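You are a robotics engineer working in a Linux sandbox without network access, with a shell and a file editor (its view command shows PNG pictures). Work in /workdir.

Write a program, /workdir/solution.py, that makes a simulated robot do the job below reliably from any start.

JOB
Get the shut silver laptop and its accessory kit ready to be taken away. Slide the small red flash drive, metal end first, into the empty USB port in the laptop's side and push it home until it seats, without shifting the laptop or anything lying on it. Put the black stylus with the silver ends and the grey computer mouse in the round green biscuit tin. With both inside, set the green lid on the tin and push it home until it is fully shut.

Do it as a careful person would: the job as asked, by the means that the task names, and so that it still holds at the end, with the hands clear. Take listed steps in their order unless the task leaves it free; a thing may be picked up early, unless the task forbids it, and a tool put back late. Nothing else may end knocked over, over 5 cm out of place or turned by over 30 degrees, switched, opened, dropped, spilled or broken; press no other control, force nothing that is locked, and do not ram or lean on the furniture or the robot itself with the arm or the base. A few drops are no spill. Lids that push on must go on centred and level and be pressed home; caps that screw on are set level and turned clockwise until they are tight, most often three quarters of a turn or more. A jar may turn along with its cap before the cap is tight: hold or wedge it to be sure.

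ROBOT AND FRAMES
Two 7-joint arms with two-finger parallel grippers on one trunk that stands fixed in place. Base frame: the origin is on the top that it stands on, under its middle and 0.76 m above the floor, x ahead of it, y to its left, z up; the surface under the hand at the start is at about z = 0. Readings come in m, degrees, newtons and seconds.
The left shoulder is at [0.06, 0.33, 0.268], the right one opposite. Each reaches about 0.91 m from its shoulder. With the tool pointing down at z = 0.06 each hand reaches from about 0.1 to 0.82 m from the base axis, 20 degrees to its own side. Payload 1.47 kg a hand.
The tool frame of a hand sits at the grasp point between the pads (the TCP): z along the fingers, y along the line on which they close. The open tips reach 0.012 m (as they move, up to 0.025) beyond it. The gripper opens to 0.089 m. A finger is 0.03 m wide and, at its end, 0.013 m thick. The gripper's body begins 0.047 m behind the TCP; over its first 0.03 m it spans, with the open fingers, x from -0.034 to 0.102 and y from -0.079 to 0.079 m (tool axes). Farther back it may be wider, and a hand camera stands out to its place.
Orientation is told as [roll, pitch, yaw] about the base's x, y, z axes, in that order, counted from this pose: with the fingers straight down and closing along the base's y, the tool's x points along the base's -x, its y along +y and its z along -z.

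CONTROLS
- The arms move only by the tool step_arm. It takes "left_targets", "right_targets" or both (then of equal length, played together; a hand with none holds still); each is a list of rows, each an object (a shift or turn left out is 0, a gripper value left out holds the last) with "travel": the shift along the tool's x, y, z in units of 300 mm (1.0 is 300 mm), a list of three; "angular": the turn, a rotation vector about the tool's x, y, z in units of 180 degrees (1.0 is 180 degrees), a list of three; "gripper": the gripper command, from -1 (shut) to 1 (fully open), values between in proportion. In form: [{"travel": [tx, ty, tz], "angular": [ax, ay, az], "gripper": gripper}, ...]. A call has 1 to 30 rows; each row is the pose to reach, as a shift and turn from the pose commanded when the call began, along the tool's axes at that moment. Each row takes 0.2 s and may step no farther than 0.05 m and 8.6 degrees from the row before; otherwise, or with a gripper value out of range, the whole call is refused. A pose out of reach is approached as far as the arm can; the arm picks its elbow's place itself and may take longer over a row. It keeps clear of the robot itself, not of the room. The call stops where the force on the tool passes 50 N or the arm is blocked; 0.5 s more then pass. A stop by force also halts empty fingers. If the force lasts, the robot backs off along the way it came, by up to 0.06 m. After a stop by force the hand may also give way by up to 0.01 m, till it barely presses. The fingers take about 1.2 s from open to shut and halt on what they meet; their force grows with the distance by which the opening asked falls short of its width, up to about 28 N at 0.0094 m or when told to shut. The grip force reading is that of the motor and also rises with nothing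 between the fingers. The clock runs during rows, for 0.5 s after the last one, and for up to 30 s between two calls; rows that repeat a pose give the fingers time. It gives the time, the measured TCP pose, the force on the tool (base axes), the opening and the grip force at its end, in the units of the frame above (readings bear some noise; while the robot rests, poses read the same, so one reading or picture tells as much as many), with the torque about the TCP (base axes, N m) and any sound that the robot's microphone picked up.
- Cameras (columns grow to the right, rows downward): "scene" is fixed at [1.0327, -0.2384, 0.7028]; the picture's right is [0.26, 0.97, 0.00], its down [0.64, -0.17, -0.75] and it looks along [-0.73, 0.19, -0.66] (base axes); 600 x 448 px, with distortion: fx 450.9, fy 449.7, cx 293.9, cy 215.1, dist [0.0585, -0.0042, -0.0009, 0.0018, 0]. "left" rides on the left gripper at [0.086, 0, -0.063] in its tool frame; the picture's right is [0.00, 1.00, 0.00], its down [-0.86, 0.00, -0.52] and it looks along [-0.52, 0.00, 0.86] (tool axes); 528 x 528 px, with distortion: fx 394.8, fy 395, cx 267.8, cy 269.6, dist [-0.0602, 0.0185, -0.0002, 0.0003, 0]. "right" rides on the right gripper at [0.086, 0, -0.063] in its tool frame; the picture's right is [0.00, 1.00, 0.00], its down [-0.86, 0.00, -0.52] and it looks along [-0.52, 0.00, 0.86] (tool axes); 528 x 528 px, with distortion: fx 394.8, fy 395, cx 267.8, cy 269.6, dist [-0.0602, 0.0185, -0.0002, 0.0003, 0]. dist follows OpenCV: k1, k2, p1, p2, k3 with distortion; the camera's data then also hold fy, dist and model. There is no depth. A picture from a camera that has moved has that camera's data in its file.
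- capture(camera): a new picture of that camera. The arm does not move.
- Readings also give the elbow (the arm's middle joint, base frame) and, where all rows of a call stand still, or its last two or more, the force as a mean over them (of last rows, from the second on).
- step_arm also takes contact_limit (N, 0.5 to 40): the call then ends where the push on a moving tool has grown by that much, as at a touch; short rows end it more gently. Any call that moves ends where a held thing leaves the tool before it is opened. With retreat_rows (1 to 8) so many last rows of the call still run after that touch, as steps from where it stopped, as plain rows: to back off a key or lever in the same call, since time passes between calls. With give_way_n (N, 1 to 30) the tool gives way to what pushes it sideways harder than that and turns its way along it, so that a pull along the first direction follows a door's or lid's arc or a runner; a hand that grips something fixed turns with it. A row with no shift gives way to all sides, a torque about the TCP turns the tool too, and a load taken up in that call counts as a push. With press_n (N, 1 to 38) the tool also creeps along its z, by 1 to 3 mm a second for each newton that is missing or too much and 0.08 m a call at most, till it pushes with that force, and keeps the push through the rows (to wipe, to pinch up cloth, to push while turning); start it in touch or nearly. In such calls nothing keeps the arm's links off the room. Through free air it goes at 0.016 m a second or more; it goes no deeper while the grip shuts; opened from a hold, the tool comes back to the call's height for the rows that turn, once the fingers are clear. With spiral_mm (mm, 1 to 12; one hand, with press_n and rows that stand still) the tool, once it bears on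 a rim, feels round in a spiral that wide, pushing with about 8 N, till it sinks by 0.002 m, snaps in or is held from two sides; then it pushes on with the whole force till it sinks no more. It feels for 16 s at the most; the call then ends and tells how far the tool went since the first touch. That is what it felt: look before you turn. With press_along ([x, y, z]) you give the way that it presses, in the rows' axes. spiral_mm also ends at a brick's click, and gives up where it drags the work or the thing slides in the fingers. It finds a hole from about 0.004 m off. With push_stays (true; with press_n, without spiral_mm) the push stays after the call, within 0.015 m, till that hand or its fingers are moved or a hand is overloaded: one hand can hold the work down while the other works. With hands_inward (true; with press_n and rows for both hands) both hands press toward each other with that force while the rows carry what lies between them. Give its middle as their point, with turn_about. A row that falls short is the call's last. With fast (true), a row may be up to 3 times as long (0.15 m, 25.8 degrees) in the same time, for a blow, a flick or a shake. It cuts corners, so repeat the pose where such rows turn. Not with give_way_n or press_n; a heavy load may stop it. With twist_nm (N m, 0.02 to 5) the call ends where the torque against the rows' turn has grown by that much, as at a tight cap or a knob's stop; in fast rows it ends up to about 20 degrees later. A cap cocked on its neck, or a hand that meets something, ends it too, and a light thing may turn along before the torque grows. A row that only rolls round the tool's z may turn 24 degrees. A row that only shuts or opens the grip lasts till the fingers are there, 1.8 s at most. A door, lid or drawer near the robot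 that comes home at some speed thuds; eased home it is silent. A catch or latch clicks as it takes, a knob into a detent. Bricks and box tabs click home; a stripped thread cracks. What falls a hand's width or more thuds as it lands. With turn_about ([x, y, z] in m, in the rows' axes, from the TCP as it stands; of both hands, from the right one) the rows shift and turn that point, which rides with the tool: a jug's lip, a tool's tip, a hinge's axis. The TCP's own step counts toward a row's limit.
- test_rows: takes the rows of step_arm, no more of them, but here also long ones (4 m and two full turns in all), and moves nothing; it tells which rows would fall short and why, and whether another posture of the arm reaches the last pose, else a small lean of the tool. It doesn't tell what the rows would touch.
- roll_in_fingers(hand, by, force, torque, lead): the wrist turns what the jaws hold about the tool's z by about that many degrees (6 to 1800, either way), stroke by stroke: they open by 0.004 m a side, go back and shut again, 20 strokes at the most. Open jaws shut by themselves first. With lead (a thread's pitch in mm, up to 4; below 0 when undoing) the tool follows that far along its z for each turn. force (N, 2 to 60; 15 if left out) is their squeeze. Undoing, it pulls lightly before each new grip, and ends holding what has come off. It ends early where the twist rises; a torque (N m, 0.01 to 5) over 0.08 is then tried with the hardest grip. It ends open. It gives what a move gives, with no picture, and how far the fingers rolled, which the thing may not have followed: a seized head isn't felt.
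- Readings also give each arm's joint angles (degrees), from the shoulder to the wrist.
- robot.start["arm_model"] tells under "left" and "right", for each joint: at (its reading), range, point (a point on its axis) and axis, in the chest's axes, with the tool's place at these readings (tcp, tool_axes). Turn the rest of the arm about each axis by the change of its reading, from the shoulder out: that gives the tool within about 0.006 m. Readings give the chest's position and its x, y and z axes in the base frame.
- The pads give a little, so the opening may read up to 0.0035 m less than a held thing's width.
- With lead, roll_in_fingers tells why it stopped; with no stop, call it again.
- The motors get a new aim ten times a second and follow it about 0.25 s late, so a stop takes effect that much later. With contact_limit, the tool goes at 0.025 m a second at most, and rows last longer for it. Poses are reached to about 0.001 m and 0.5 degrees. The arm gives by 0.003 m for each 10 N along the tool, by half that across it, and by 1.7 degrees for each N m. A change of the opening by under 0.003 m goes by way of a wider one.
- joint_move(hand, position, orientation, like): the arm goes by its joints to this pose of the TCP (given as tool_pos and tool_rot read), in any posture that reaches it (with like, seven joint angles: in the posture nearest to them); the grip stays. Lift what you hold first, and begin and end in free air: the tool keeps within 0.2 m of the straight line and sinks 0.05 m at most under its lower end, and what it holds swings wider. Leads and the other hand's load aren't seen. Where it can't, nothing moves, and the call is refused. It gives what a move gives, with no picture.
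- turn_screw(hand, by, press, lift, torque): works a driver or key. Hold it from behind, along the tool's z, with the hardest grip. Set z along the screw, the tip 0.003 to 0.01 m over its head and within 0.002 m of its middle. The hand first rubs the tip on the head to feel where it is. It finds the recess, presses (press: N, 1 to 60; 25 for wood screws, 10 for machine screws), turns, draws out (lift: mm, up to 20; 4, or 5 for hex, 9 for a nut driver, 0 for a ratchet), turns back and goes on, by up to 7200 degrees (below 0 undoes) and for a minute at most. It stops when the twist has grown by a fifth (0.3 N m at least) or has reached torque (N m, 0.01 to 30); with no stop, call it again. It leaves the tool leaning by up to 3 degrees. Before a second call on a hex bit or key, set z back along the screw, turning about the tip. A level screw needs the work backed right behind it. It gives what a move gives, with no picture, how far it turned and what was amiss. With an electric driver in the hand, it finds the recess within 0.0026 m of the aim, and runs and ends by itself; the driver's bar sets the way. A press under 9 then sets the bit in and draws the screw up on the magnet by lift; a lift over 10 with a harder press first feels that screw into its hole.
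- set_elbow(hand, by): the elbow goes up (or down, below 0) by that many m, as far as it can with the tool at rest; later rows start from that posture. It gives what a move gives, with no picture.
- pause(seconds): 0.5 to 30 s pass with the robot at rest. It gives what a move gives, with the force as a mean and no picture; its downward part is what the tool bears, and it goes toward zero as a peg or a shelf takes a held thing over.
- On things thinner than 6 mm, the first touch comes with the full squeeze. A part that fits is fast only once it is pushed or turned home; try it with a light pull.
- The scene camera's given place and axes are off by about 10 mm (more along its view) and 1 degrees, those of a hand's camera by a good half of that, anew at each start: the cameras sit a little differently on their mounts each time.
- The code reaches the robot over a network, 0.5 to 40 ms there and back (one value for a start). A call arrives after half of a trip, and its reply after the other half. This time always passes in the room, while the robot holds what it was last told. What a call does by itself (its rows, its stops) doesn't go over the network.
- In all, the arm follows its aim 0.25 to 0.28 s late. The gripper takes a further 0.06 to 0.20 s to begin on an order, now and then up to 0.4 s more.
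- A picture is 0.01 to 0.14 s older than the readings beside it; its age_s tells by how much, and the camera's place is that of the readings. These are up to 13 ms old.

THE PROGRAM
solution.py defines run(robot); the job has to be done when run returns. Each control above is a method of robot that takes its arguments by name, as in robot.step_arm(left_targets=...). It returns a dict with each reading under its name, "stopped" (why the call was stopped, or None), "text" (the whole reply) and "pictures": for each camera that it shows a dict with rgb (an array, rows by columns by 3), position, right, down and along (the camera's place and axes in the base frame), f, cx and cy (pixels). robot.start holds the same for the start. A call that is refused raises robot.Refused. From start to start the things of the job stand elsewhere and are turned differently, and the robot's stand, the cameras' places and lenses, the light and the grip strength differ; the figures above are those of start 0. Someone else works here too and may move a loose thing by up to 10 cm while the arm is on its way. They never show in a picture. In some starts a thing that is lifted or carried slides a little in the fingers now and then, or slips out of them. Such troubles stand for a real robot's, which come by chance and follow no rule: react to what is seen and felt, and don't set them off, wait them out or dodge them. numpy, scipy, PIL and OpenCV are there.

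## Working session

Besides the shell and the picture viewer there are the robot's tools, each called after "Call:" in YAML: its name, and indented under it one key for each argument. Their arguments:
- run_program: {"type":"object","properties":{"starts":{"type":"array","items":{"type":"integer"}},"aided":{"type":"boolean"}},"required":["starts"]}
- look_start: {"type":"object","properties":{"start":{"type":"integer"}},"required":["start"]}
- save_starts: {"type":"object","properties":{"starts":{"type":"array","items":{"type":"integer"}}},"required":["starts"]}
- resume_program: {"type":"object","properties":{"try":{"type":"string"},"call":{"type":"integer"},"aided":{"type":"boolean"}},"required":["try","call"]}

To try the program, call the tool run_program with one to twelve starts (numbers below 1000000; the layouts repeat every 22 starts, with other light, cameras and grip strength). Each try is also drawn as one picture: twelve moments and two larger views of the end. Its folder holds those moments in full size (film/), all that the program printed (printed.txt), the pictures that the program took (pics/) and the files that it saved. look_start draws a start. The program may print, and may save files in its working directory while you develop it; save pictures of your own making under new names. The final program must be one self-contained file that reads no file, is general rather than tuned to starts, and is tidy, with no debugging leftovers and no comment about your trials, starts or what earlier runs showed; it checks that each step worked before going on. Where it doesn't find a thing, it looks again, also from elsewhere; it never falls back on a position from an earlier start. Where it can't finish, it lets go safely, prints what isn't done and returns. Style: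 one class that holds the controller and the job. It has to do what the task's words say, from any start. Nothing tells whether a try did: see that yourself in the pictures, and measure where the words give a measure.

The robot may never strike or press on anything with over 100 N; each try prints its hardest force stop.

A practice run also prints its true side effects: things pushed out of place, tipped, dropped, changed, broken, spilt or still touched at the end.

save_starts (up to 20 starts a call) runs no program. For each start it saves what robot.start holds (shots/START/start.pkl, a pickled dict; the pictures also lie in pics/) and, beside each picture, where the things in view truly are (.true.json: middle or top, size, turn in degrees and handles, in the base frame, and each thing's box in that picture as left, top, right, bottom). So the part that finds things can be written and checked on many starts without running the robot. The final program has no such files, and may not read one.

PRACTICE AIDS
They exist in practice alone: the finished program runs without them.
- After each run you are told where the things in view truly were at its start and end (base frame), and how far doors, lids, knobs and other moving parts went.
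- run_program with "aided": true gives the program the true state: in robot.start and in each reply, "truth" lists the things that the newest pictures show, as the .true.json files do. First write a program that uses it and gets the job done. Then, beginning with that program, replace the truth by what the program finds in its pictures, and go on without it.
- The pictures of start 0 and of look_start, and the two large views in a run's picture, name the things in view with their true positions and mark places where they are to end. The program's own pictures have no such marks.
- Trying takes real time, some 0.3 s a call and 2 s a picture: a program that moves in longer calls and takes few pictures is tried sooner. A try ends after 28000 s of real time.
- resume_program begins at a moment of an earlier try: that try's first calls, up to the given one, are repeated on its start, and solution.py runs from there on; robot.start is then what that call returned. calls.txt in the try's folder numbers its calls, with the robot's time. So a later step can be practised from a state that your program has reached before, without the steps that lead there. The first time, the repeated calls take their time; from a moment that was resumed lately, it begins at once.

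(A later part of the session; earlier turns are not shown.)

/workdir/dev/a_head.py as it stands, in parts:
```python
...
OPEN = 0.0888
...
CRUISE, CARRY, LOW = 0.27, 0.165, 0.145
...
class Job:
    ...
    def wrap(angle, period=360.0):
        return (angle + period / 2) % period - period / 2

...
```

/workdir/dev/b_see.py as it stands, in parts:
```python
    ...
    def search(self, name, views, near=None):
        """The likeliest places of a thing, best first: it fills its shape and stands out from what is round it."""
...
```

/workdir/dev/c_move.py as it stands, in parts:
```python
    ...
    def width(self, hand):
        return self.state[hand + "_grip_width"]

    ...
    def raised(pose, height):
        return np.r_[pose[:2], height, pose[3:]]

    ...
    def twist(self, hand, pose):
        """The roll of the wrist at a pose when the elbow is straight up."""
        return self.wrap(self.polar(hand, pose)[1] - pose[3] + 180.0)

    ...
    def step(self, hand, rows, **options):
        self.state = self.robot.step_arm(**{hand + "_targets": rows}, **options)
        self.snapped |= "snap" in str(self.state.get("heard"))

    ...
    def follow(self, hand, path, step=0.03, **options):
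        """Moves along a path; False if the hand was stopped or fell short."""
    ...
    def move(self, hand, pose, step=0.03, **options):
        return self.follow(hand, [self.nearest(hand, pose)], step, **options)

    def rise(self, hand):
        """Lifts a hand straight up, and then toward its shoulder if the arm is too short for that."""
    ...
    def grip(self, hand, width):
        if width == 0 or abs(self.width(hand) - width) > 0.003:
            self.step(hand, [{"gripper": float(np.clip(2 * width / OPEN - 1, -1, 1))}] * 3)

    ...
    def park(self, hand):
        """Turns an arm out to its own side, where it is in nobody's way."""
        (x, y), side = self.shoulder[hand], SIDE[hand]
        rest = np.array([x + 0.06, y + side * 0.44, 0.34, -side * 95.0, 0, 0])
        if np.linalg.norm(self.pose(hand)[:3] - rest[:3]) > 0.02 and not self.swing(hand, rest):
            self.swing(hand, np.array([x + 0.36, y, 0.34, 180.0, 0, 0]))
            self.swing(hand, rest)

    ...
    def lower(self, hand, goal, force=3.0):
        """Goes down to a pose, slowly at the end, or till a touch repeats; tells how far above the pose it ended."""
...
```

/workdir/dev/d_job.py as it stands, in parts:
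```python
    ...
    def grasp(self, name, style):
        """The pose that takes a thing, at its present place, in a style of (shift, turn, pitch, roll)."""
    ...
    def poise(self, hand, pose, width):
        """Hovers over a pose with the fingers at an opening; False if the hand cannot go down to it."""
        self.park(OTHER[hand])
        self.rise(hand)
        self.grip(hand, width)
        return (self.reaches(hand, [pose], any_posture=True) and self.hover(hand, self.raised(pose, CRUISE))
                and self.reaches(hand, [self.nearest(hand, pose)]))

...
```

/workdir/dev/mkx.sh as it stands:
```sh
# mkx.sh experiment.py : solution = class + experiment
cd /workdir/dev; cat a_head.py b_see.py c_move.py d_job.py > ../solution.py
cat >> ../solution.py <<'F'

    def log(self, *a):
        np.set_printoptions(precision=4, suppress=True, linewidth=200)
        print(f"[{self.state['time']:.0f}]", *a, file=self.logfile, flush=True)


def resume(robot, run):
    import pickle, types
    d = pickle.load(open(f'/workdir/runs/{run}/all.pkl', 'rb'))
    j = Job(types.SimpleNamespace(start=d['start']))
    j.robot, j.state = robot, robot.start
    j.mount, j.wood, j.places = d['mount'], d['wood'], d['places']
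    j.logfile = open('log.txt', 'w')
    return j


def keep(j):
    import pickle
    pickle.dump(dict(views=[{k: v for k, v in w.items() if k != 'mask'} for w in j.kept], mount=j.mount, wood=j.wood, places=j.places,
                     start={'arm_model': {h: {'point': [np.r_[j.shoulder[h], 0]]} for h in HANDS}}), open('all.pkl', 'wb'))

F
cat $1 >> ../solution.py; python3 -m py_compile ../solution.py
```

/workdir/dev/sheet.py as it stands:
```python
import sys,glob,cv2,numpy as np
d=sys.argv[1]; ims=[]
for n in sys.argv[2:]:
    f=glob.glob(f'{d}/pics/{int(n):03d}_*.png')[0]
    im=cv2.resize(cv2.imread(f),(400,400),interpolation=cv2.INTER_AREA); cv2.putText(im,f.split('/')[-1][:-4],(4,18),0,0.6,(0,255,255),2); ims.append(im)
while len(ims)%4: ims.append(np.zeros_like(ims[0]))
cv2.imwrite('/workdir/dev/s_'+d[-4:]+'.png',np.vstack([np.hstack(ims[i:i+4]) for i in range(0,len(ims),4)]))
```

Call:
resume_program:
  try: "060_start1173"
  call: 163

```text
start 1173: the program ran to its end; ended at 252 s after 2 calls; force stops 0; side effects: mouse is still touched; picture: runs/062_start1173/film.png
truly, at the start (base frame, m): stylus middle [0.523, -0.151, 0.005], turned -39.0 degrees; tin top [0.24, 0.078, 0.004], turned 101.0 degrees; computer mouse middle [0.032, -0.205, 0.019], turned 70.0 degrees; biscuit tin middle [0.24, 0.078, 0.043], turned 101.0 degrees; kitchen scale tare button middle [0.453, 0.185, 0.06], slid to -0.0 (shut 0.0, open 0.002); flash drive middle [0.436, -0.07, 0.004], turned -90.0 degrees; kitchen scale middle [0.539, 0.24, 0.053], turned -90.0 degrees; laptop lid middle [0.498, 0.2, 0.014], turned to -0.0 degrees (shut 0.0, open 105.0); notebook middle [0.54, 0.24, 0.037], turned 0.0 degrees; laptop middle [0.5, 0.2,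 0.007], turned -85.0 degrees; memory card middle [0.292, -0.265, 0.001], turned -20.0 degrees; notebook middle [0.54, 0.24, 0.025], turned 0.0 degrees; stylus stand middle [0.525, -0.26, 0.025], turned -90.0 degrees; pencil middle [0.619, -0.294, 0.089], turned -9.0 degrees; mug middle [0.43, -0.36, 0.053], turned 115.0 degrees; memory card middle [0.575, 0.048, 0.009], turned 5.0 degrees
truly, at the end (base frame, m): stylus middle [0.254, 0.045, 0.009], turned 4.0 degrees; tin top [0.24, 0.078, 0.004], turned 101.0 degrees; computer mouse middle [0.254, 0.11, 0.149], turned 143.0 degrees; biscuit tin middle [0.24, 0.078, 0.043], turned 101.0 degrees; kitchen scale tare button middle [0.453, 0.185, 0.06], slid to -0.0 (shut 0.0, open 0.002); lid middle [0.23, 0.36, 0.017], turned -90.0 degrees; laptop lid middle [0.498, 0.2, 0.014], turned to -0.0 degrees (shut 0.0, open 105.0); laptop middle [0.5, 0.2, 0.007], turned -85.0 degrees; kitchen scale middle [0.539, 0.24, 0.053], turned -90.0 degrees; notebook middle [0.54, 0.24, 0.037], turned 0.0 degrees; folded glasses middle [0.178, 0.92, 0.021], turned -86.0 degrees; notebook middle [0.54, 0.24, 0.025], turned 0.0 degrees; power bank middle [0.265, 0.82, 0.012], turned -90.0 degrees; memory card middle [0.575, 0.048, 0.009], turned 5.0 degrees; memory card middle [0.292, -0.265, 0.001], turned -20.0 degrees; flash drive middle [0.604, 0.032, 0.009], turned 5.0 degrees
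truly, parts that move: kitchen scale tare button slides from 0 (shut) to 2 (open) mm: -0 at the start, -0 to -0 on the way, -0 at the end; laptop lid turns from 0 (shut) to 105 (open) degrees: -0 at the start, -0 to -0 on the way, -0 at the end; kitchen timer dial turns from 0 (shut) to 355 (open) degrees: 0 at the start, 0 to 0 on the way, 0 at the end
time 252.3
stopped None
heard None
right_tool_pos [0.2423, 0.095, 0.165]
right_tool_rot [0.2, 12.9, -128.3]
right_grip_width 0.0579
right_joint angles [85.0, -4.4, -17.0, 136.7, -8.7, 35.4, 22.8]
right_ft_force [-0.6, 0.5, -0.9]
right_elbow [0.0765, -0.3025, 0.5648]
["right joints allow a turn about the tool's z of: [150.0, -200.0]"]
```

Call:
resume_program:
  try: "060_start1173"
  call: 202

```text
start 1173: the program ran to its end; ended at 312 s after 2 calls; force stops 0; side effects: none; picture: runs/063_start1173/film.png
truly, at the start (base frame, m): stylus middle [0.523, -0.151, 0.005], turned -39.0 degrees; tin top [0.24, 0.078, 0.004], turned 101.0 degrees; computer mouse middle [0.032, -0.205, 0.019], turned 70.0 degrees; biscuit tin middle [0.24, 0.078, 0.043], turned 101.0 degrees; kitchen scale tare button middle [0.453, 0.185, 0.06], slid to -0.0 (shut 0.0, open 0.002); flash drive middle [0.436, -0.07, 0.004], turned -90.0 degrees; kitchen scale middle [0.539, 0.24, 0.053], turned -90.0 degrees; laptop lid middle [0.498, 0.2, 0.014], turned to -0.0 degrees (shut 0.0, open 105.0); notebook middle [0.54, 0.24, 0.037], turned 0.0 degrees; laptop middle [0.5, 0.2, 0.007], turned -85.0 degrees; memory card middle [0.292, -0.265, 0.001], turned -20.0 degrees; notebook middle [0.54, 0.24, 0.025], turned 0.0 degrees; stylus stand middle [0.525, -0.26, 0.025], turned -90.0 degrees; pencil middle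 [0.619, -0.294, 0.089], turned -9.0 degrees; mug middle [0.43, -0.36, 0.053], turned 115.0 degrees; memory card middle [0.575, 0.048, 0.009], turned 5.0 degrees
truly, at the end (base frame, m): stylus middle [0.254, 0.045, 0.009], turned 4.0 degrees; tin top [0.24, 0.078, 0.004], turned 101.0 degrees; computer mouse middle [0.267, -0.049, 0.019], turned 87.0 degrees; biscuit tin middle [0.24, 0.078, 0.043], turned 101.0 degrees; folded glasses middle [0.178, 0.92, 0.021], turned -86.0 degrees; power bank middle [0.265, 0.82, 0.012], turned -90.0 degrees; memory card middle [0.292, -0.265, 0.001], turned -20.0 degrees; kitchen scale tare button middle [0.453, 0.185, 0.06], slid to -0.0 (shut 0.0, open 0.002); lid middle [0.23, 0.36, 0.017], turned -90.0 degrees; charging cord middle [0.323, 0.684, 0.002]; stylus middle [0.212, -0.36, 0.005], turned -82.0 degrees
truly, parts that move: kitchen scale tare button slides from 0 (shut) to 2 (open) mm: -0 at the start, -0 to -0 on the way, -0 at the end; laptop lid turns from 0 (shut) to 105 (open) degrees: -0 at the start, -0 to -0 on the way, -0 at the end
time 312.4
stopped None
heard None
right_tool_pos [0.113, 0.0077, 0.1646]
right_tool_rot [0.0, 17.2, -82.7]
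right_grip_width 0.0
right_joint angles [124.0, -44.8, -48.8, 160.1, -42.2, 42.4, 12.0]
right_ft_force [-0.6, 0.5, 0.2]
right_elbow [0.1925, -0.4575, 0.5008]
["right joints allow a turn about the tool's z of: [240.0, -210.0]"]
```

```bash
cd /workdir && cp dev/final_060.py solution.py; ls runs/06[23]*/pics
```

```text
runs/062_start1173/pics:
194_right.json
194_right.png
195_scene.json
195_scene.png

runs/063_start1173/pics:
239_right.json
239_right.png
240_scene.json
240_scene.png
```

```bash
cd /workdir && ls runs/*/log.txt | wc -l; grep -l "set down mouse False" runs/*/log.txt | wc -l; f=$(grep -l "set down mouse False" runs/*/log.txt | tail -1); echo $f; grep -n -B6 -A12 "set down mouse False" $f | cut -c1-190 | head -40; grep -n "def locate" -A42 dev/b_see.py
```

```text
151
12
runs/059_start1156/log.txt
51-[236]  descend mouse shift [0.0438 0.913  0.     2.8246 0.     0.    ]
52-[244]   locate mouse True [  0.1045  -0.5146 108.0383] 0.42/0.59 0.40/0.65 0.62/0.66
53-[244]  descend mouse shift [-0.1545  2.7204 -0.      1.7317  0.      0.    ]
54-[246]  closed mouse 0.0624 [  0.1051  -0.5212   0.0264 106.5    -12.      -0.1   ]
55-[246] berth mouse 1.0 (np.float64(1.9279169263318663), array([  0.2193,  -0.1342,   0.0423, 151.5   ,   0.    ,   0.    ]))
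56-[250]   stop right [  0.2878  -0.3441   0.1642 132.5     -5.      -0.2   ] stopped in row 17 (right hand): the held thing left the tool; the commanded pose is now th None
57:[250] set down mouse False 0.0001
58-[260]   locate tin True [ 0.21   -0.1498 -0.    ] 0.83/0.93 0.83/0.93
59-[260] in tin mouse 0.47 [  0.02    0.045 152.   ]
60-[265]   locate mouse True [  0.2673  -0.286  160.6114] 0.68/0.80 0.21/0.52
61-[278] approach mouse right (-0.012, 180, 25, 0) (np.float64(0.5), np.float64(0.0), np.float64(0.012), 0) [  34.  -34.  -27.  137.   -1.   96. -146.]
62-[280]   locate mouse True [  0.2656  -0.2867 162.2085] 0.74/0.90 0.23/0.53 0.74/0.90
63-[280]  descend mouse shift [-1.5954 -0.1801  0.      1.5971  0.      0.    ]
64-[288]   locate mouse True [  0.2679  -0.2844 170.063 ] 0.53/0.92 0.62/0.92
65-[288]  descend mouse shift [ 2.8658  4.4677 -0.      7.8545  0.      0.    ]
66-[290]  closed mouse 0.0603 [  0.2807  -0.2912   0.0287 -17.5     25.1     -0.1   ]
67-[290] berth mouse 0.48 (np.float64(1.8309547201712153), array([  0.2027,  -0.1333,   0.0471, 327.5   ,  13.    ,  -0.1   ]))
68-[295]   locate tin True [ 0.2091 -0.1512  0.0001] 0.56/0.78 0.62/0.78
69-[302]  lowered -0.000909112648608483 0.0603
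172:    def locate(self, name, views, near=None, strictness=1.0):
173-        """Notes where the views show a thing, if they do. Only near a known place will a part of its outline do."""
174-        shape = SHAPES[name]
175-        guesses = self.search(name, views, near)
176-        if near is not None:
177-            scores = [score for score, at in guesses if np.linalg.norm(at[:2] - near[:2]) < 0.02]
178-            guesses.append((max([0.62] + scores), near))
179-        best = needed = strictness * shape.sure
180-        self.notes, self.cands = [], []  # DEV
181-        for score, guess in guesses:
182-            traces = [self.trace(shape, view, guess) for view in views]
183-            traces = sorted((t for t in traces if t[1] > 0.45), key=lambda t: -t[1])[:3]
184-            if not traces:
185-                continue
186-            place = np.median([t[0] for t in traces], axis=0)
187-            if name == "drive":
188-                ends = self.spot(place, list(product((0.026, -0.026), (-0.003, 0, 0.003), [0.005]))).reshape(2, 3, 3)
189-                metal = np.nan_to_num(self.chart(views, ends, "grey")).mean(axis=1)
190-                place[2] += 180.0 * metal.argmax()
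191-                score *= metal.max() > 0.3
192-            support = np.any([t[2] for t in traces], axis=0).mean() if near is None else traces[0][1]
193-            if score * support > best:
194-                best, self.places[name] = score * support, place
195-            self.notes.append(f'{score:.2f}/{support:.2f}')  # DEV
196-            self.cands.append((score * support, score, support, place))  # DEV
197-        self.log('  locate', name, best > needed, self.places.get(name), *self.notes)
198-        return best > needed
199-
200-    def fallen_lid(self, views):
201-        """Fits the lid to the green in the views however it lies, notes its place and gives its height and axes."""
202-        shape = SHAPES["lid"]
203-        rings = np.concatenate([self.outline(shape, 24)[0] * scale for scale in (0.5, 0.9, 0.98, 1.03, 1.08, 1.2)])
204-        rings[:, 2] = (shape.low + shape.high) / 2
205-
206-        def tilted(trials):
207-            return Rotation.from_rotvec(np.insert(trials[3:], 2, 0, axis=0).T).as_matrix()
208-
209-        def misfit(trials):
210-            points = trials[:3].T[:, None] + np.einsum("sij,nj->sni", tilted(trials), rings)
211-            inner, outer = np.split(np.nan_to_num(self.chart(views, points, "green"), nan=0.3), 2, axis=1)
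212-            return inner.mean(axis=1) * (outer.mean(axis=1) - 1)
213-
214-        bounds = [(c - 0.25, c + 0.25) for c in self.places["lid"][:2]] + [(-0.01, 0.13), (-0.9, 0.9), (-0.9, 0.9)]
```

```bash
cd /workdir && cat > dev/e30.py <<'E'
import glob,re,sys,numpy as np
def arr(l): return np.array([float(x) for x in re.search(r'\[([^\[\]]*)\]',l.split(']',1)[1]).group(1).split()])
n=0;shifts={}
for f in sorted(glob.glob(sys.argv[1]+'/log.txt')):
    L=open(f).read().split('\n')
    for i,l in enumerate(L):
        if 'closed mouse' in l:
            ap=[x for x in L[:i] if 'approach mouse' in x]
            if not ap: continue
            style=re.search(r'\(([^)]*)\)',ap[-1]).group(1)
            w=float(l.split()[3]); taken=arr(l)
            nxt=next((x for x in L[i+1:] if 'lowered' in x or 'set down' in x or 'approach' in x),'')
            key=style.split(',')[0]+'/'+style.split(',')[1].strip()
            out='set down mouse False' in nxt
            shifts.setdefault(key,[]).append((out,w,float(nxt.split()[-1]) if 'lowered' in nxt else np.nan))
            if out:
                j=L.index(nxt,i); st=[x for x in L[i:j] if 'stop' in x]
                loc=next((x for x in L[j:] if 'locate mouse True' in x),None)
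                p=arr(st[-1]) if st else None
                if p is not None and loc:
                    q=arr(loc); d=q[:2]-p[:2]; c,s=np.cos(np.radians(p[3])),np.sin(np.radians(p[3]))
                    print(f[5:18],style,'w',w,'z %.3f'%p[2],'moved %.2f'%np.linalg.norm(p[:2]-taken[:2]),'landed along %.2f across %.2f'%(d@[c,s],d@[-s,c]),'from taken %.2f'%np.linalg.norm(q[:2]-taken[:2]))
                else: print(f[5:18],style,w,'no stop')
for k,v in sorted(shifts.items()):
    v=np.array(v,float); print(k,len(v),'out',int(v[:,0].sum()),'w %.4f'%v[:,1].mean(),'narrowed>2mm',int((v[:,1]-v[:,2]>0.002).sum()))
E
python3 dev/e30.py 'runs/*' 2>&1 | tail -40; grep -n "def search" -A36 dev/b_see.py
```

```text
Traceback (most recent call last):
  File "/workdir/dev/e30.py", line 15, in <module>
    shifts.setdefault(key,[]).append((out,w,float(nxt.split()[-1]) if 'lowered' in nxt else np.nan))
                                            ~~~~~^^^^^^^^^^^^^^^^^
ValueError: could not convert string to float: ']'
114:    def search(self, name, views, near=None):
115-        """The likeliest places of a thing, best first: it fills its shape and stands out from what is round it."""
116-        shape = SHAPES[name]
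117-        cell, border = shape.cell, 0.012
118-        if near is None:
119-            xs, ys = np.arange(-0.1, 0.85, cell), np.arange(-0.8, 0.8, cell)
120-        else:
121-            xs, ys = (np.arange(c - 0.14 - shape.length, c + 0.14 + shape.length, cell) for c in near[:2])
122-        grid = np.stack(np.meshgrid(xs, ys, [shape.high], indexing="ij"), axis=-1)[:, :, 0]
123-        fill, surround = (np.nan_to_num(self.chart(views, grid, tone), nan=0.3).astype(np.float32)
124-                          for tone in (shape.fill, shape.surround))
125-        reach = int((np.hypot(shape.length, shape.width) + border) / cell) + 2
126-        offsets = np.moveaxis(np.mgrid[-reach:reach + 1, -reach:reach + 1], 0, -1) * cell
127-        yaws = [0.0] if shape.length == shape.width else np.arange(0.0, 180.0, 5.0)
128-        best, best_yaw = np.full(fill.shape, -1.0), np.zeros(fill.shape)
129-        for yaw in yaws:
130-            along, across = np.moveaxis(offsets @ self.flat(yaw)[:2, :2].T, -1, 0)
131-            distance = self.outside(shape, along, across)
132-            inner = (distance < -0.0015) & (np.abs(along) < (0.036 if name == "stylus" else 1))
133-            outer = (distance > 0.003) & (distance < border)
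134-            score = self.cover(fill, inner) * self.cover(1 - surround, outer) ** 2
135-            best, best_yaw = np.maximum(best, score), np.where(score > best, yaw, best_yaw)
136-        peaks = np.argwhere((best == ndimage.maximum_filter(best, int(0.08 / cell))) & (best > 0.2))
137-        found = [(best[a, b], np.array([xs[a], ys[b], best_yaw[a, b]])) for a, b in peaks]
138-        return sorted(found, key=lambda item: -item[0])[:5]
139-
140-    def edges(self, view, points, normals, span, tone):
141-        """Where a tone ends along each normal (NaN if it does not), and which of the points are in view."""
142-        steps = np.linspace(-span, span, 41)
143-        profile = self.tone(view, points[:, None] + normals[:, None] * steps[:, None], tone)
144-        seen = np.isfinite(profile).all(axis=1)
145-        fall = np.nan_to_num(-np.diff(profile, axis=1))
146-        strength = ndimage.convolve1d(fall, np.ones(19), axis=1, mode="constant")
147-        window = np.abs(np.arange(40) - strength.argmax(axis=1)[:, None]) <= 9
148-        drop = np.maximum(fall, 0) * window + 1e-9
149-        shift = drop @ (steps[1:] + steps[:-1]) / 2 / drop.sum(axis=1)
150-        return np.where(strength.max(axis=1) > 0.5, shift, np.nan), seen
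```

```bash
cd /workdir && sed -i "s/float(nxt.split()\[-1\]) if 'lowered' in nxt else np.nan/float(nxt.split()[-1]) if 'lowered' in nxt and not nxt.endswith(']') else np.nan/" dev/e30.py && python3 dev/e30.py 'runs/*' 2>&1 | tail -40
```

```text
024_start103/ 0.012, 0, 12, 0 w 0.0602 z 0.165 moved 0.02 landed along -0.04 across 0.02 from taken 0.02
024_start93/l 0, 180, 12, 0 w 0.0627 z 0.164 moved 0.01 landed along 0.01 across 0.01 from taken 0.01
024_start99/l -0.012, 0, 12, 0 w 0.0596 z 0.165 moved 0.01 landed along 0.01 across 0.00 from taken 0.01
024_start99/l 0, 0, 12, 0 w 0.0627 z 0.163 moved 0.16 landed along 0.13 across 0.01 from taken 0.07
028_start117/ 0.012, 0, 25, 0 w 0.0613 z 0.159 moved 0.01 landed along -0.01 across 0.00 from taken 0.01
028_start122/ -0.012, 180, 35, 0 w 0.06 z 0.164 moved 0.03 landed along -0.03 across -0.02 from taken 0.01
029_start1020 0, 0, 35, 0 0.0622 no stop
030_start1047 0.012, 0, 35, 0 w 0.0633 z 0.166 moved 0.05 landed along -0.03 across -0.02 from taken 0.02
039_start1085 0.012, 0, 25, 0 w 0.0598 z 0.165 moved 0.02 landed along -0.04 across 0.02 from taken 0.04
039_start1085 0.012, -15, 35, 0 w 0.0583 z 0.165 moved 0.11 landed along 0.06 across 0.03 from taken 0.06
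042_start1114 -0.012, 180, 35, 0 w 0.0628 z 0.166 moved 0.03 landed along -0.02 across -0.04 from taken 0.02
048_start1124 0, 0, 35, 0 w 0.0627 z 0.163 moved 0.01 landed along -0.01 across 0.01 from taken 0.00
049_start1127 0, 180, 12, 0 0.0628 no stop
049_start1127 -0.012, 180, 12, 0 0.0608 no stop
059_start1156 0, 0, -12, 0 w 0.0624 z 0.164 moved 0.25 landed along 0.06 across -0.02 from taken 0.29
-0.012/0 4 out 1 w 0.0617 narrowed>2mm 0
-0.012/180 13 out 3 w 0.0618 narrowed>2mm 0
0.012/-15 1 out 1 w 0.0583 narrowed>2mm 0
0.012/0 28 out 4 w 0.0615 narrowed>2mm 0
0.012/15 1 out 0 w 0.0673 narrowed>2mm 0
0.012/180 10 out 0 w 0.0612 narrowed>2mm 0
0/0 56 out 4 w 0.0628 narrowed>2mm 0
0/180 32 out 2 w 0.0628 narrowed>2mm 0
0/195 2 out 0 w 0.0621 narrowed>2mm 0
```

```bash
cd /workdir && python3 dev/sheet.py runs/060_start1173 204 241 247 256; python3 dev/sheet.py runs/060_start1167 203 229 236 239; python3 - <<'E'
import cv2,numpy as np
a=cv2.resize(np.vstack([cv2.imread('/workdir/dev/s_1173.png'),cv2.imread('/workdir/dev/s_1167.png')]),None,fx=0.8,fy=0.8,interpolation=cv2.INTER_AREA)
cv2.imwrite('/workdir/dev/m.png',a)
E
```

```text
(no output)
```

View /workdir/dev/m.png

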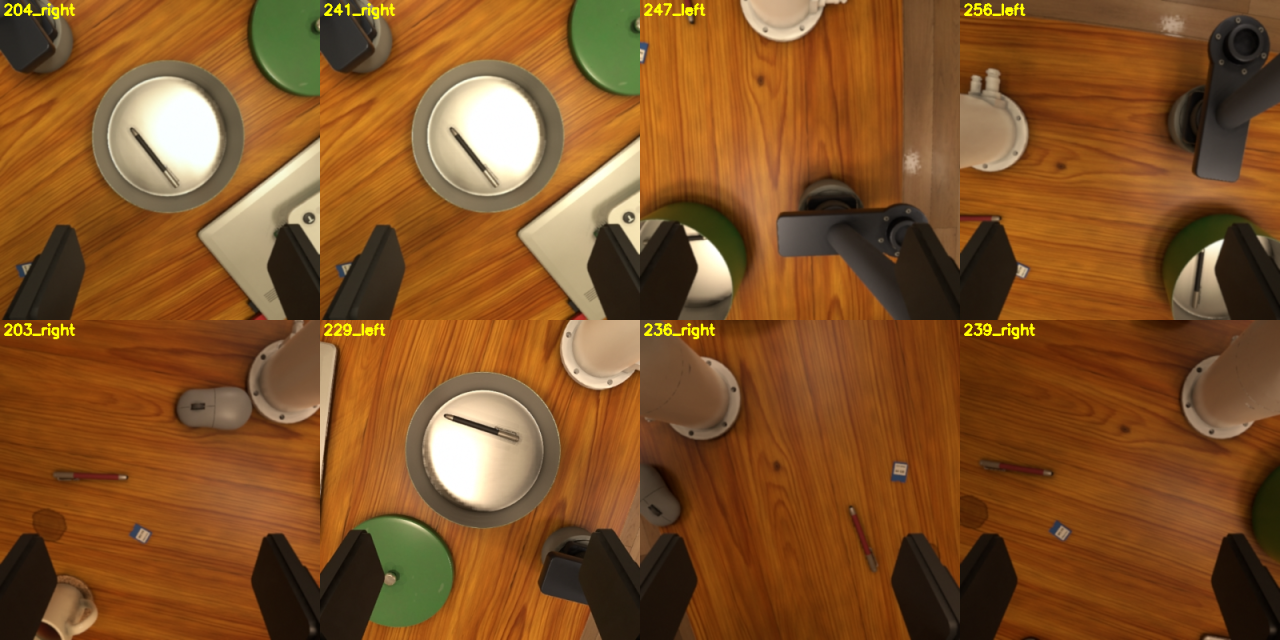

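```bash
cd /workdir && cat > dev/x42.py <<'E'

def truth(robot, name):
    for cam in ('scene', 'right'):
        for t in robot.capture(camera=cam)['truth']:
            if t['name'] == name:
                return t


def run(robot):
    j = Job(robot)
    j.logfile = open('log.txt', 'w')
    h = 'right'
    t = next(t for t in robot.start['truth'] if t['name'] == 'computer mouse')
    print(t)
    j.places['mouse'] = np.r_[t['centre'][:2], t['yaw'] - 90]   # x axis points to the hump
    turn = 0 if abs(j.twist(h, np.r_[t['centre'][:2], 0, t['yaw'] - 90])) < 100 else 180
    j.poise(h, j.grasp('mouse', (0, turn, 0, 0)), 0.084)
    for height in (0.002, 0.007, 0.012, 0.017, 0.022):
        out = []
        for shift in (-0.03, -0.02, -0.01, 0, 0.01, 0.02, 0.03, 0.04):
            pose = j.grasp('mouse', (shift, turn, 0, 0)) + [0, 0, height - 0.0025, 0, 0, 0]
            j.move(h, pose, 0.02)
            j.move(h, pose, 0.02)
            w = 0.066
            while True:
                w -= 0.004
                j.step(h, [{"gripper": 2 * w / OPEN - 1}] * 3)
                if j.width(h) - w > 0.0012 or w < 0.03:
                    break
            out.append(f"{j.width(h) * 1000:.1f}({j.state[h + '_grip_force']:.0f})")
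            j.grip(h, 0.084)
        print(height, *out)
        j.rise(h)
        t = truth(robot, 'computer mouse')
        print('   ', t['centre'], t['yaw'])
        j.places['mouse'] = np.r_[t['centre'][:2], t['yaw'] - 90]
E
sh dev/mkx.sh /workdir/dev/x42.py
```

```text
(no output)
```

Call:
run_program:
  starts: [1171]
  aided: true

```text
start 1171: the program ran to its end; ended at 281 s after 221 calls; force stops 0; side effects: none; picture: runs/064_start1171/film.png
truly, at the start (base frame, m): stylus middle [0.162, -0.213, 0.005], turned -109.0 degrees; tin top [0.298, 0.012, 0.004], turned 174.0 degrees; computer mouse middle [0.373, -0.189, 0.019], turned -67.0 degrees; biscuit tin middle [0.298, 0.012, 0.043], turned 174.0 degrees; kitchen scale tare button middle [0.503, 0.135, 0.06], slid to -0.0 (shut 0.0, open 0.002); kitchen scale middle [0.589, 0.19, 0.053], turned -90.0 degrees; laptop lid middle [0.548, 0.15, 0.014], turned to -0.0 degrees (shut 0.0, open 105.0); notebook middle [0.59, 0.19, 0.037], turned 0.0 degrees; laptop middle [0.55, 0.15, 0.007], turned -85.0 degrees; notebook middle [0.59, 0.19, 0.025], turned 0.0 degrees; lid middle [0.28, 0.31, 0.017], turned -90.0 degrees; memory card middle [0.342, -0.315, 0.001], turned -20.0 degrees; flash drive middle [0.486, -0.12, 0.004], turned -90.0 degrees; memory card middle [0.625, -0.002, 0.009], turned 5.0 degrees; mug middle [0.48, -0.41, 0.053], turned 115.0 degrees; stylus middle [0.262, -0.41, 0.005], turned -82.0 degrees
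truly, at the end (base frame, m): stylus middle [0.162, -0.213, 0.005], turned -109.0 degrees; tin top [0.298, 0.012, 0.004], turned 174.0 degrees; computer mouse middle [0.376, -0.186, 0.019], turned -67.0 degrees; biscuit tin middle [0.298, 0.012, 0.043], turned 174.0 degrees; memory card middle [0.342, -0.315, 0.001], turned -20.0 degrees; flash drive middle [0.486, -0.12, 0.004], turned -90.0 degrees; mug middle [0.48, -0.41, 0.053], turned 115.0 degrees; stylus middle [0.262, -0.41, 0.005], turned -82.0 degrees; folded glasses middle [0.228, 0.87, 0.021], turned -86.0 degrees; stylus stand middle [0.575, -0.31, 0.025], turned -90.0 degrees; coaster middle [0.488, -0.426, 0.003], turned -90.0 degrees; power bank middle [0.315, 0.77, 0.012], turned -90.0 degrees; pencil middle [0.669, -0.344, 0.089], turned -9.0 degrees; pen middle [0.683, -0.372, 0.075], turned 49.0 degrees; kitchen scale tare button middle [0.503, 0.135, 0.06], slid to -0.0 (shut 0.0, open 0.002); marker pen middle [0.697, -0.333, 0.072], turned 37.0 degrees
truly, parts that move: kitchen scale tare button slides from 0 (shut) to 2 (open) mm: -0 at the start, -0 to -0 on the way, -0 at the end; laptop lid turns from 0 (shut) to 105 (open) degrees: -0 at the start, -0 to -0 on the way, -0 at the end
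{'name': 'computer mouse', 'centre': [0.373, -0.189, 0.019], 'size': [0.063, 0.112, 0.038], 'yaw': -67.0, 'tilt': 0, 'foot_top_z': [0.0, 0.038]}
0.002 55.6(4) 57.3(7) 60.3(6) 62.9(12) 62.6(12) 62.8(12) 63.1(12) 63.0(12)
    [0.373, -0.188, 0.019] -67.0
0.007 56.2(5) 57.8(8) 60.3(6) 62.9(13) 63.2(2) 63.3(3) 63.1(13) 62.7(12)
    [0.374, -0.188, 0.019] -67.0
0.012 56.0(4) 57.8(9) 60.8(7) 63.2(2) 63.3(3) 63.4(2) 63.3(3) 62.5(12)
    [0.375, -0.187, 0.019] -67.0
0.017 55.6(4) 57.4(7) 59.9(4) 62.3(12) 62.7(13) 63.1(13) 62.8(13) 62.6(13)
    [0.375, -0.187, 0.019] -67.0
0.022 54.7(13) 55.6(4) 57.5(10) 60.9(6) 60.5(6) 60.5(6) 60.1(5) 60.0(5)
    [0.376, -0.186, 0.019] -67.0
```

```bash
cd /workdir && cp dev/final_060.py solution.py
```

```text
(no output)
```

```bash
cd /workdir && cat > dev/x43.py <<'E'

def truth(robot, cams):
    for cam in cams:
        for t in robot.capture(camera=cam)['truth']:
            if t['name'] == 'computer mouse':
                return t


def run(robot):
    j = Job(robot)
    j.logfile = open('log.txt', 'w')
    res = open('res.txt', 'w')
    h = 'right'
    t = next(t for t in robot.start['truth'] if t['name'] == 'computer mouse')
    configs = [(-0.012, 12, 0), (0.0, 35, 0), (0.018, 12, 0), (0.018, 12, 1), (0.016, 35, 1), (-0.012, 12, 1)]
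    rng = np.random.default_rng(int(abs(robot.start['right_tool_pos'][0]) * 1e4))
    home = np.array([0.36, -0.19])
    j.park('left')
    for cycle in range(42):
        shift, pitch, light = configs[(cycle + 0) % 6] if cycle else configs[rng.integers(6)]
        if cycle % 6 == 5: configs = [configs[i] for i in rng.permutation(6)]
        if t is None or t['centre'][2] < 0.015 or t['centre'][2] > 0.022 or t['tilt'] > 20 or np.linalg.norm(t['centre'][:2] - home) > 0.25:
            print('end', cycle, t, file=res, flush=True)
            break
        j.places['mouse'] = np.r_[t['centre'][:2], t['yaw'] - 90]
        turn = 0 if abs(j.twist(h, np.r_[t['centre'][:2], 0, t['yaw'] - 90])) < 90 else 180
        pose = j.grasp('mouse', (shift, turn, pitch, 0))
        j.grip(h, 0.084)
        if cycle == 0 or j.pose(h)[2] > 0.2:
            j.poise(h, pose, 0.084)
        j.move(h, j.raised(pose, 0.08))
        if j.lower(h, pose) > 0.005:
            j.rise(h); t = truth(robot, ('right', 'scene')); continue
        if light:
            j.step(h, [{"gripper": 2 * 0.054 / OPEN - 1}] * 3)
            j.step(h, [{"gripper": 2 * (j.width(h) - 0.004) / OPEN - 1}] * 3)
        else:
            j.grip(h, 0.0)
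        w0, f0, taken = j.width(h), j.state[h + '_grip_force'], j.pose(h)
        top = j.raised(taken, CARRY)
        goal = np.r_[home, CARRY, taken[3] + np.clip(j.wrap(180 - taken[3], 180), -30, 30), taken[4:]]
        ok = j.follow(h, [top, top + [0.06, -0.03, 0, 25, 0, 0], goal])
        w1, p = j.width(h), j.pose(h)
        out = not ok or w1 < 0.05 or j.state[h + '_grip_force'] < 2
        if not out:
            left = j.lower(h, j.raised(goal, taken[2] - 0.001), 2.0)
            j.grip(h, 0.084)
            j.move(h, j.raised(j.pose(h), 0.12))
            t = truth(robot, ('right', 'scene'))
            print(cycle, shift, pitch, light, 'held', f'{w0*1000:.1f} {f0:.0f} {w1*1000:.1f} left {left*1000:.1f}', file=res, flush=True)
        else:
            why = str(j.state['stopped'])[:70]
            j.grip(h, 0.084); j.rise(h)
            t = truth(robot, ('right', 'scene'))
            if t is None:
                j.park(h); t = truth(robot, ('scene',))
            d = np.linalg.norm(t['centre'][:2] - p[:2]) if t else -1
            print(cycle, shift, pitch, light, 'OUT', f'{w0*1000:.1f} {f0:.0f} {w1*1000:.1f} z {p[2]:.3f} flew {d:.3f}', t and t['tilt'], why, file=res, flush=True)
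E
sh dev/mkx.sh /workdir/dev/x43.py
```

```text
(no output)
```

Call:
run_program:
  starts: [1138,1160,1182,1204,1226,1248]
  aided: true

```text
start 1138: the program ran to its end; ended at 150 s after 88 calls; force stops 0; side effects: mouse tipped; picture: runs/065_start1138/film.png
truly, at the start (base frame, m): stylus middle [0.205, -0.243, 0.005], turned -177.0 degrees; tin top [0.253, 0.037, 0.004], turned -31.0 degrees; computer mouse middle [0.299, -0.156, 0.019], turned 105.0 degrees; biscuit tin middle [0.253, 0.037, 0.043], turned -31.0 degrees; kitchen scale tare button middle [0.503, 0.135, 0.06], slid to -0.0 (shut 0.0, open 0.002); kitchen scale middle [0.589, 0.19, 0.053], turned -90.0 degrees; laptop lid middle [0.548, 0.15, 0.014], turned to -0.0 degrees (shut 0.0, open 105.0); notebook middle [0.59, 0.19, 0.037], turned 0.0 degrees; laptop middle [0.55, 0.15, 0.007], turned -85.0 degrees; notebook middle [0.59, 0.19, 0.025], turned 0.0 degrees; flash drive middle [0.486, -0.12, 0.004], turned -90.0 degrees; memory card middle [0.625, -0.002, 0.009], turned 5.0 degrees; lid middle [0.28, 0.31, 0.017], turned -90.0 degrees; memory card middle [0.342, -0.315, 0.001], turned -20.0 degrees; stylus stand middle [0.575, -0.31, 0.025], turned -90.0 degrees; mug middle [0.48, -0.41, 0.053], turned 115.0 degrees
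truly, at the end (base frame, m): stylus middle [0.205, -0.243, 0.005], turned -177.0 degrees; tin top [0.253, 0.037, 0.004], turned -31.0 degrees; computer mouse middle [0.35, -0.234, 0.03], turned 142.0 degrees; biscuit tin middle [0.253, 0.037, 0.043], turned -31.0 degrees; memory card middle [0.342, -0.315, 0.001], turned -20.0 degrees; flash drive middle [0.486, -0.12, 0.004], turned -90.0 degrees; mug middle [0.48, -0.41, 0.053], turned 115.0 degrees; folded glasses middle [0.228, 0.87, 0.021], turned -86.0 degrees; stylus stand middle [0.575, -0.31, 0.025], turned -90.0 degrees; stylus middle [0.262, -0.41, 0.005], turned -82.0 degrees; coaster middle [0.487, -0.426, 0.003], turned -90.0 degrees; power bank middle [0.315, 0.77, 0.012], turned -90.0 degrees; pencil middle [0.669, -0.344, 0.089], turned -9.0 degrees; kitchen scale tare button middle [0.503, 0.135, 0.06], slid to -0.0 (shut 0.0, open 0.002); pen middle [0.683, -0.372, 0.075], turned 49.0 degrees; memory card middle [0.625, -0.002, 0.009], turned 5.0 degrees
truly, parts that move: kitchen scale tare button slides from 0 (shut) to 2 (open) mm: -0 at the start, -0 to -0 on the way, -0 at the end; laptop lid turns from 0 (shut) to 105 (open) degrees: -0 at the start, -0 to -0 on the way, -0 at the end

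start 1160: the program ran to its end; ended at 933 s after 446 calls; force stops 0; side effects: none; picture: runs/065_start1160/film.png
truly, at the start (base frame, m): stylus middle [0.205, -0.243, 0.005], turned -177.0 degrees; tin top [0.253, 0.037, 0.004], turned -31.0 degrees; computer mouse middle [0.299, -0.156, 0.019], turned 105.0 degrees; biscuit tin middle [0.253, 0.037, 0.043], turned -31.0 degrees; kitchen scale tare button middle [0.503, 0.135, 0.06], slid to -0.0 (shut 0.0, open 0.002); kitchen scale middle [0.589, 0.19, 0.053], turned -90.0 degrees; laptop lid middle [0.548, 0.15, 0.014], turned to -0.0 degrees (shut 0.0, open 105.0); memory card middle [0.342, -0.315, 0.001], turned -20.0 degrees; mug middle [0.48, -0.41, 0.053], turned 115.0 degrees; notebook middle [0.59, 0.19, 0.037], turned 0.0 degrees; laptop middle [0.55, 0.15, 0.007], turned -85.0 degrees; lid middle [0.28, 0.31, 0.017], turned -90.0 degrees; flash drive middle [0.486, -0.12, 0.004], turned -90.0 degrees; notebook middle [0.59, 0.19, 0.025], turned 0.0 degrees; stylus stand middle [0.575, -0.31, 0.025], turned -90.0 degrees; pencil middle [0.669, -0.344, 0.089], turned -9.0 degrees
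truly, at the end (base frame, m): stylus middle [0.205, -0.243, 0.005], turned -177.0 degrees; tin top [0.253, 0.037, 0.004], turned -31.0 degrees; computer mouse middle [0.375, -0.19, 0.019], turned 89.0 degrees; biscuit tin middle [0.253, 0.037, 0.043], turned -31.0 degrees; memory card middle [0.342, -0.315, 0.001], turned -20.0 degrees; flash drive middle [0.486, -0.12, 0.004], turned -90.0 degrees; stylus middle [0.262, -0.41, 0.005], turned -82.0 degrees; stylus stand middle [0.575, -0.31, 0.025], turned -90.0 degrees; mug middle [0.48, -0.41, 0.053], turned 115.0 degrees; coaster middle [0.487, -0.426, 0.003], turned -90.0 degrees; memory card middle [0.625, -0.002, 0.009], turned 5.0 degrees; pencil middle [0.669, -0.344, 0.089], turned -9.0 degrees; kitchen scale tare button middle [0.503, 0.135, 0.06], slid to -0.0 (shut 0.0, open 0.002); teaspoon middle [0.5, -0.505, 0.007], turned -6.0 degrees; power bank middle [0.315, 0.77, 0.012], turned -90.0 degrees; sticky notes middle [0.61, -0.47, 0.005], turned -76.0 degrees
truly, parts that move: kitchen scale tare button slides from 0 (shut) to 2 (open) mm: -0 at the start, -0 to -0 on the way, -0 at the end; laptop lid turns from 0 (shut) to 105 (open) degrees: -0 at the start, -0 to -0 on the way, -0 at the end

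start 1182: the program ran to its end; ended at 118 s after 69 calls; force stops 0; side effects: mouse tipped; picture: runs/065_start1182/film.png
truly, at the start (base frame, m): stylus middle [0.205, -0.243, 0.005], turned -177.0 degrees; tin top [0.253, 0.037, 0.004], turned -31.0 degrees; computer mouse middle [0.299, -0.156, 0.019], turned 105.0 degrees; biscuit tin middle [0.253, 0.037, 0.043], turned -31.0 degrees; kitchen scale tare button middle [0.503, 0.135, 0.06], slid to -0.0 (shut 0.0, open 0.002); kitchen scale middle [0.589, 0.19, 0.053], turned -90.0 degrees; notebook middle [0.59, 0.19, 0.037], turned 0.0 degrees; laptop lid middle [0.548, 0.15, 0.014], turned to -0.0 degrees (shut 0.0, open 105.0); memory card middle [0.342, -0.315, 0.001], turned -20.0 degrees; notebook middle [0.59, 0.19, 0.025], turned 0.0 degrees; laptop middle [0.55, 0.15, 0.007], turned -85.0 degrees; mug middle [0.48, -0.41, 0.053], turned 115.0 degrees; flash drive middle [0.486, -0.12, 0.004], turned -90.0 degrees; stylus stand middle [0.575, -0.31, 0.025], turned -90.0 degrees; pencil middle [0.669, -0.344, 0.089], turned -9.0 degrees; lid middle [0.28, 0.31, 0.017], turned -90.0 degrees
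truly, at the end (base frame, m): stylus middle [0.205, -0.243, 0.005], turned -177.0 degrees; tin top [0.253, 0.037, 0.004], turned -31.0 degrees; computer mouse middle [0.365, -0.101, 0.018], turned -82.0 degrees; biscuit tin middle [0.253, 0.037, 0.043], turned -31.0 degrees; memory card middle [0.342, -0.315, 0.001], turned -20.0 degrees; flash drive middle [0.486, -0.12, 0.004], turned -90.0 degrees; mug middle [0.48, -0.41, 0.053], turned 115.0 degrees; stylus stand middle [0.575, -0.31, 0.025], turned -90.0 degrees; stylus middle [0.262, -0.41, 0.005], turned -82.0 degrees; coaster middle [0.487, -0.426, 0.003], turned -90.0 degrees; pencil middle [0.669, -0.344, 0.089], turned -9.0 degrees; power bank middle [0.315, 0.77, 0.012], turned -90.0 degrees; pen middle [0.683, -0.372, 0.075], turned 49.0 degrees; marker pen middle [0.697, -0.333, 0.072], turned 37.0 degrees; pen middle [0.719, -0.328, 0.075], turned -132.0 degrees; memory card middle [0.625, -0.002, 0.009], turned 5.0 degrees
truly, parts that move: kitchen scale tare button slides from 0 (shut) to 2 (open) mm: -0 at the start, -0 to -0 on the way, -0 at the end; laptop lid turns from 0 (shut) to 105 (open) degrees: -0 at the start, -0 to -0 on the way, -0 at the end

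start 1204: the program ran to its end; ended at 379 s after 196 calls; force stops 0; side effects: mouse tipped; picture: runs/065_start1204/film.png
truly, at the start (base frame, m): stylus middle [0.205, -0.243, 0.005], turned -177.0 degrees; tin top [0.253, 0.037, 0.004], turned -31.0 degrees; computer mouse middle [0.299, -0.156, 0.019], turned 105.0 degrees; biscuit tin middle [0.253, 0.037, 0.043], turned -31.0 degrees; flash drive middle [0.486, -0.12, 0.004], turned -90.0 degrees; kitchen scale tare button middle [0.503, 0.135, 0.06], slid to -0.0 (shut 0.0, open 0.002); memory card middle [0.342, -0.315, 0.001], turned -20.0 degrees; mug middle [0.48, -0.41, 0.053], turned 115.0 degrees; stylus stand middle [0.575, -0.31, 0.025], turned -90.0 degrees; pencil middle [0.669, -0.344, 0.089], turned -9.0 degrees; lid middle [0.28, 0.31, 0.017], turned -90.0 degrees; kitchen scale middle [0.589, 0.19, 0.053], turned -90.0 degrees; coaster middle [0.487, -0.426, 0.003], turned -90.0 degrees; laptop lid middle [0.548, 0.15, 0.014], turned to -0.0 degrees (shut 0.0, open 105.0); pen middle [0.683, -0.372, 0.075], turned 49.0 degrees; notebook middle [0.59, 0.19, 0.037], turned 0.0 degrees
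truly, at the end (base frame, m): stylus middle [0.189, -0.254, 0.004], turned 166.0 degrees; tin top [0.253, 0.037, 0.004], turned -31.0 degrees; computer mouse middle [0.234, -0.21, 0.018], turned 99.0 degrees; biscuit tin middle [0.253, 0.037, 0.043], turned -31.0 degrees; memory card middle [0.342, -0.315, 0.001], turned -20.0 degrees; flash drive middle [0.486, -0.12, 0.004], turned -90.0 degrees; mug middle [0.48, -0.41, 0.053], turned 115.0 degrees; stylus stand middle [0.575, -0.31, 0.025], turned -90.0 degrees; folded glasses middle [0.228, 0.87, 0.021], turned -86.0 degrees; pencil middle [0.669, -0.344, 0.089], turned -9.0 degrees; coaster middle [0.487, -0.426, 0.003], turned -90.0 degrees; stylus middle [0.262, -0.41, 0.005], turned -82.0 degrees; pen middle [0.683, -0.372, 0.075], turned 49.0 degrees; power bank middle [0.315, 0.77, 0.012], turned -90.0 degrees; marker pen middle [0.697, -0.333, 0.072], turned 37.0 degrees; pen middle [0.719, -0.328, 0.075], turned -132.0 degrees
truly, parts that move: kitchen scale tare button slides from 0 (shut) to 2 (open) mm: -0 at the start, -0 to -0 on the way, -0 at the end; laptop lid turns from 0 (shut) to 105 (open) degrees: -0 at the start, -0 to -0 on the way, -0 at the end

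start 1226: the program ran to its end; ended at 590 s after 309 calls; force stops 0; side effects: mouse tipped; picture: runs/065_start1226/film.png
truly, at the start (base frame, m): stylus middle [0.205, -0.243, 0.005], turned -177.0 degrees; tin top [0.253, 0.037, 0.004], turned -31.0 degrees; computer mouse middle [0.299, -0.156, 0.019], turned 105.0 degrees; biscuit tin middle [0.253, 0.037, 0.043], turned -31.0 degrees; kitchen scale tare button middle [0.503, 0.135, 0.06], slid to -0.0 (shut 0.0, open 0.002); kitchen scale middle [0.589, 0.19, 0.053], turned -90.0 degrees; laptop lid middle [0.548, 0.15, 0.014], turned to -0.0 degrees (shut 0.0, open 105.0); notebook middle [0.59, 0.19, 0.037], turned 0.0 degrees; notebook middle [0.59, 0.19, 0.025], turned 0.0 degrees; laptop middle [0.55, 0.15, 0.007], turned -85.0 degrees; memory card middle [0.342, -0.315, 0.001], turned -20.0 degrees; flash drive middle [0.486, -0.12, 0.004], turned -90.0 degrees; mug middle [0.48, -0.41, 0.053], turned 115.0 degrees; stylus stand middle [0.575, -0.31, 0.025], turned -90.0 degrees; pencil middle [0.669, -0.344, 0.089], turned -9.0 degrees; lid middle [0.28, 0.31, 0.017], turned -90.0 degrees
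truly, at the end (base frame, m): stylus middle [0.196, -0.245, 0.005], turned 175.0 degrees; tin top [0.253, 0.037, 0.004], turned -31.0 degrees; computer mouse middle [0.305, -0.275, 0.018], turned 105.0 degrees; biscuit tin middle [0.253, 0.037, 0.043], turned -31.0 degrees; flash drive middle [0.486, -0.12, 0.004], turned -90.0 degrees; memory card middle [0.342, -0.315, 0.001], turned -20.0 degrees; mug middle [0.48, -0.41, 0.053], turned 115.0 degrees; stylus stand middle [0.575, -0.31, 0.025], turned -90.0 degrees; pencil middle [0.669, -0.344, 0.089], turned -9.0 degrees; coaster middle [0.487, -0.426, 0.003], turned -90.0 degrees; pen middle [0.683, -0.372, 0.075], turned 49.0 degrees; marker pen middle [0.697, -0.333, 0.072], turned 37.0 degrees; stylus middle [0.262, -0.41, 0.005], turned -82.0 degrees; pen middle [0.719, -0.328, 0.075], turned -132.0 degrees; power bank middle [0.315, 0.77, 0.012], turned -90.0 degrees; pen middle [0.709, -0.376, 0.075], turned 111.0 degrees
truly, parts that move: kitchen scale tare button slides from 0 (shut) to 2 (open) mm: -0 at the start, -0 to -0 on the way, -0 at the end; laptop lid turns from 0 (shut) to 105 (open) degrees: -0 at the start, -0 to -0 on the way, -0 at the end

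start 1248: the program ran to its end; ended at 24 s after 15 calls; force stops 0; side effects: mouse tipped; picture: runs/065_start1248/film.png
truly, at the start (base frame, m): stylus middle [0.205, -0.243, 0.005], turned -177.0 degrees; tin top [0.253, 0.037, 0.004], turned -31.0 degrees; computer mouse middle [0.299, -0.156, 0.019], turned 105.0 degrees; biscuit tin middle [0.253, 0.037, 0.043], turned -31.0 degrees; kitchen scale tare button middle [0.503, 0.135, 0.06], slid to -0.0 (shut 0.0, open 0.002); flash drive middle [0.486, -0.12, 0.004], turned -90.0 degrees; memory card middle [0.342, -0.315, 0.001], turned -20.0 degrees; mug middle [0.48, -0.41, 0.053], turned 115.0 degrees; stylus stand middle [0.575, -0.31, 0.025], turned -90.0 degrees; kitchen scale middle [0.589, 0.19, 0.053], turned -90.0 degrees; laptop lid middle [0.548, 0.15, 0.014], turned to -0.0 degrees (shut 0.0, open 105.0); pencil middle [0.669, -0.344, 0.089], turned -9.0 degrees; notebook middle [0.59, 0.19, 0.037], turned 0.0 degrees; coaster middle [0.487, -0.426, 0.003], turned -90.0 degrees; laptop middle [0.55, 0.15, 0.007], turned -85.0 degrees; notebook middle [0.59, 0.19, 0.025], turned 0.0 degrees
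truly, at the end (base frame, m): stylus middle [0.205, -0.243, 0.005], turned -177.0 degrees; tin top [0.253, 0.037, 0.004], turned -31.0 degrees; computer mouse middle [0.332, -0.24, 0.018], turned -82.0 degrees; biscuit tin middle [0.253, 0.037, 0.043], turned -31.0 degrees; flash drive middle [0.486, -0.12, 0.004], turned -90.0 degrees; memory card middle [0.342, -0.315, 0.001], turned -20.0 degrees; mug middle [0.48, -0.41, 0.053], turned 115.0 degrees; stylus middle [0.262, -0.41, 0.005], turned -82.0 degrees; stylus stand middle [0.575, -0.31, 0.025], turned -90.0 degrees; power bank middle [0.315, 0.77, 0.012], turned -90.0 degrees; coaster middle [0.487, -0.426, 0.003], turned -90.0 degrees; kitchen scale tare button middle [0.503, 0.135, 0.06], slid to -0.0 (shut 0.0, open 0.002); pencil middle [0.669, -0.344, 0.089], turned -9.0 degrees; memory card middle [0.625, -0.002, 0.009], turned 5.0 degrees; pen middle [0.683, -0.372, 0.075], turned 49.0 degrees; marker pen middle [0.697, -0.333, 0.072], turned 37.0 degrees
truly, parts that move: kitchen scale tare button slides from 0 (shut) to 2 (open) mm: -0 at the start, -0 to -0 on the way, -0 at the end; laptop lid turns from 0 (shut) to 105 (open) degrees: -0 at the start, -0 to -0 on the way, -0 at the end
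```

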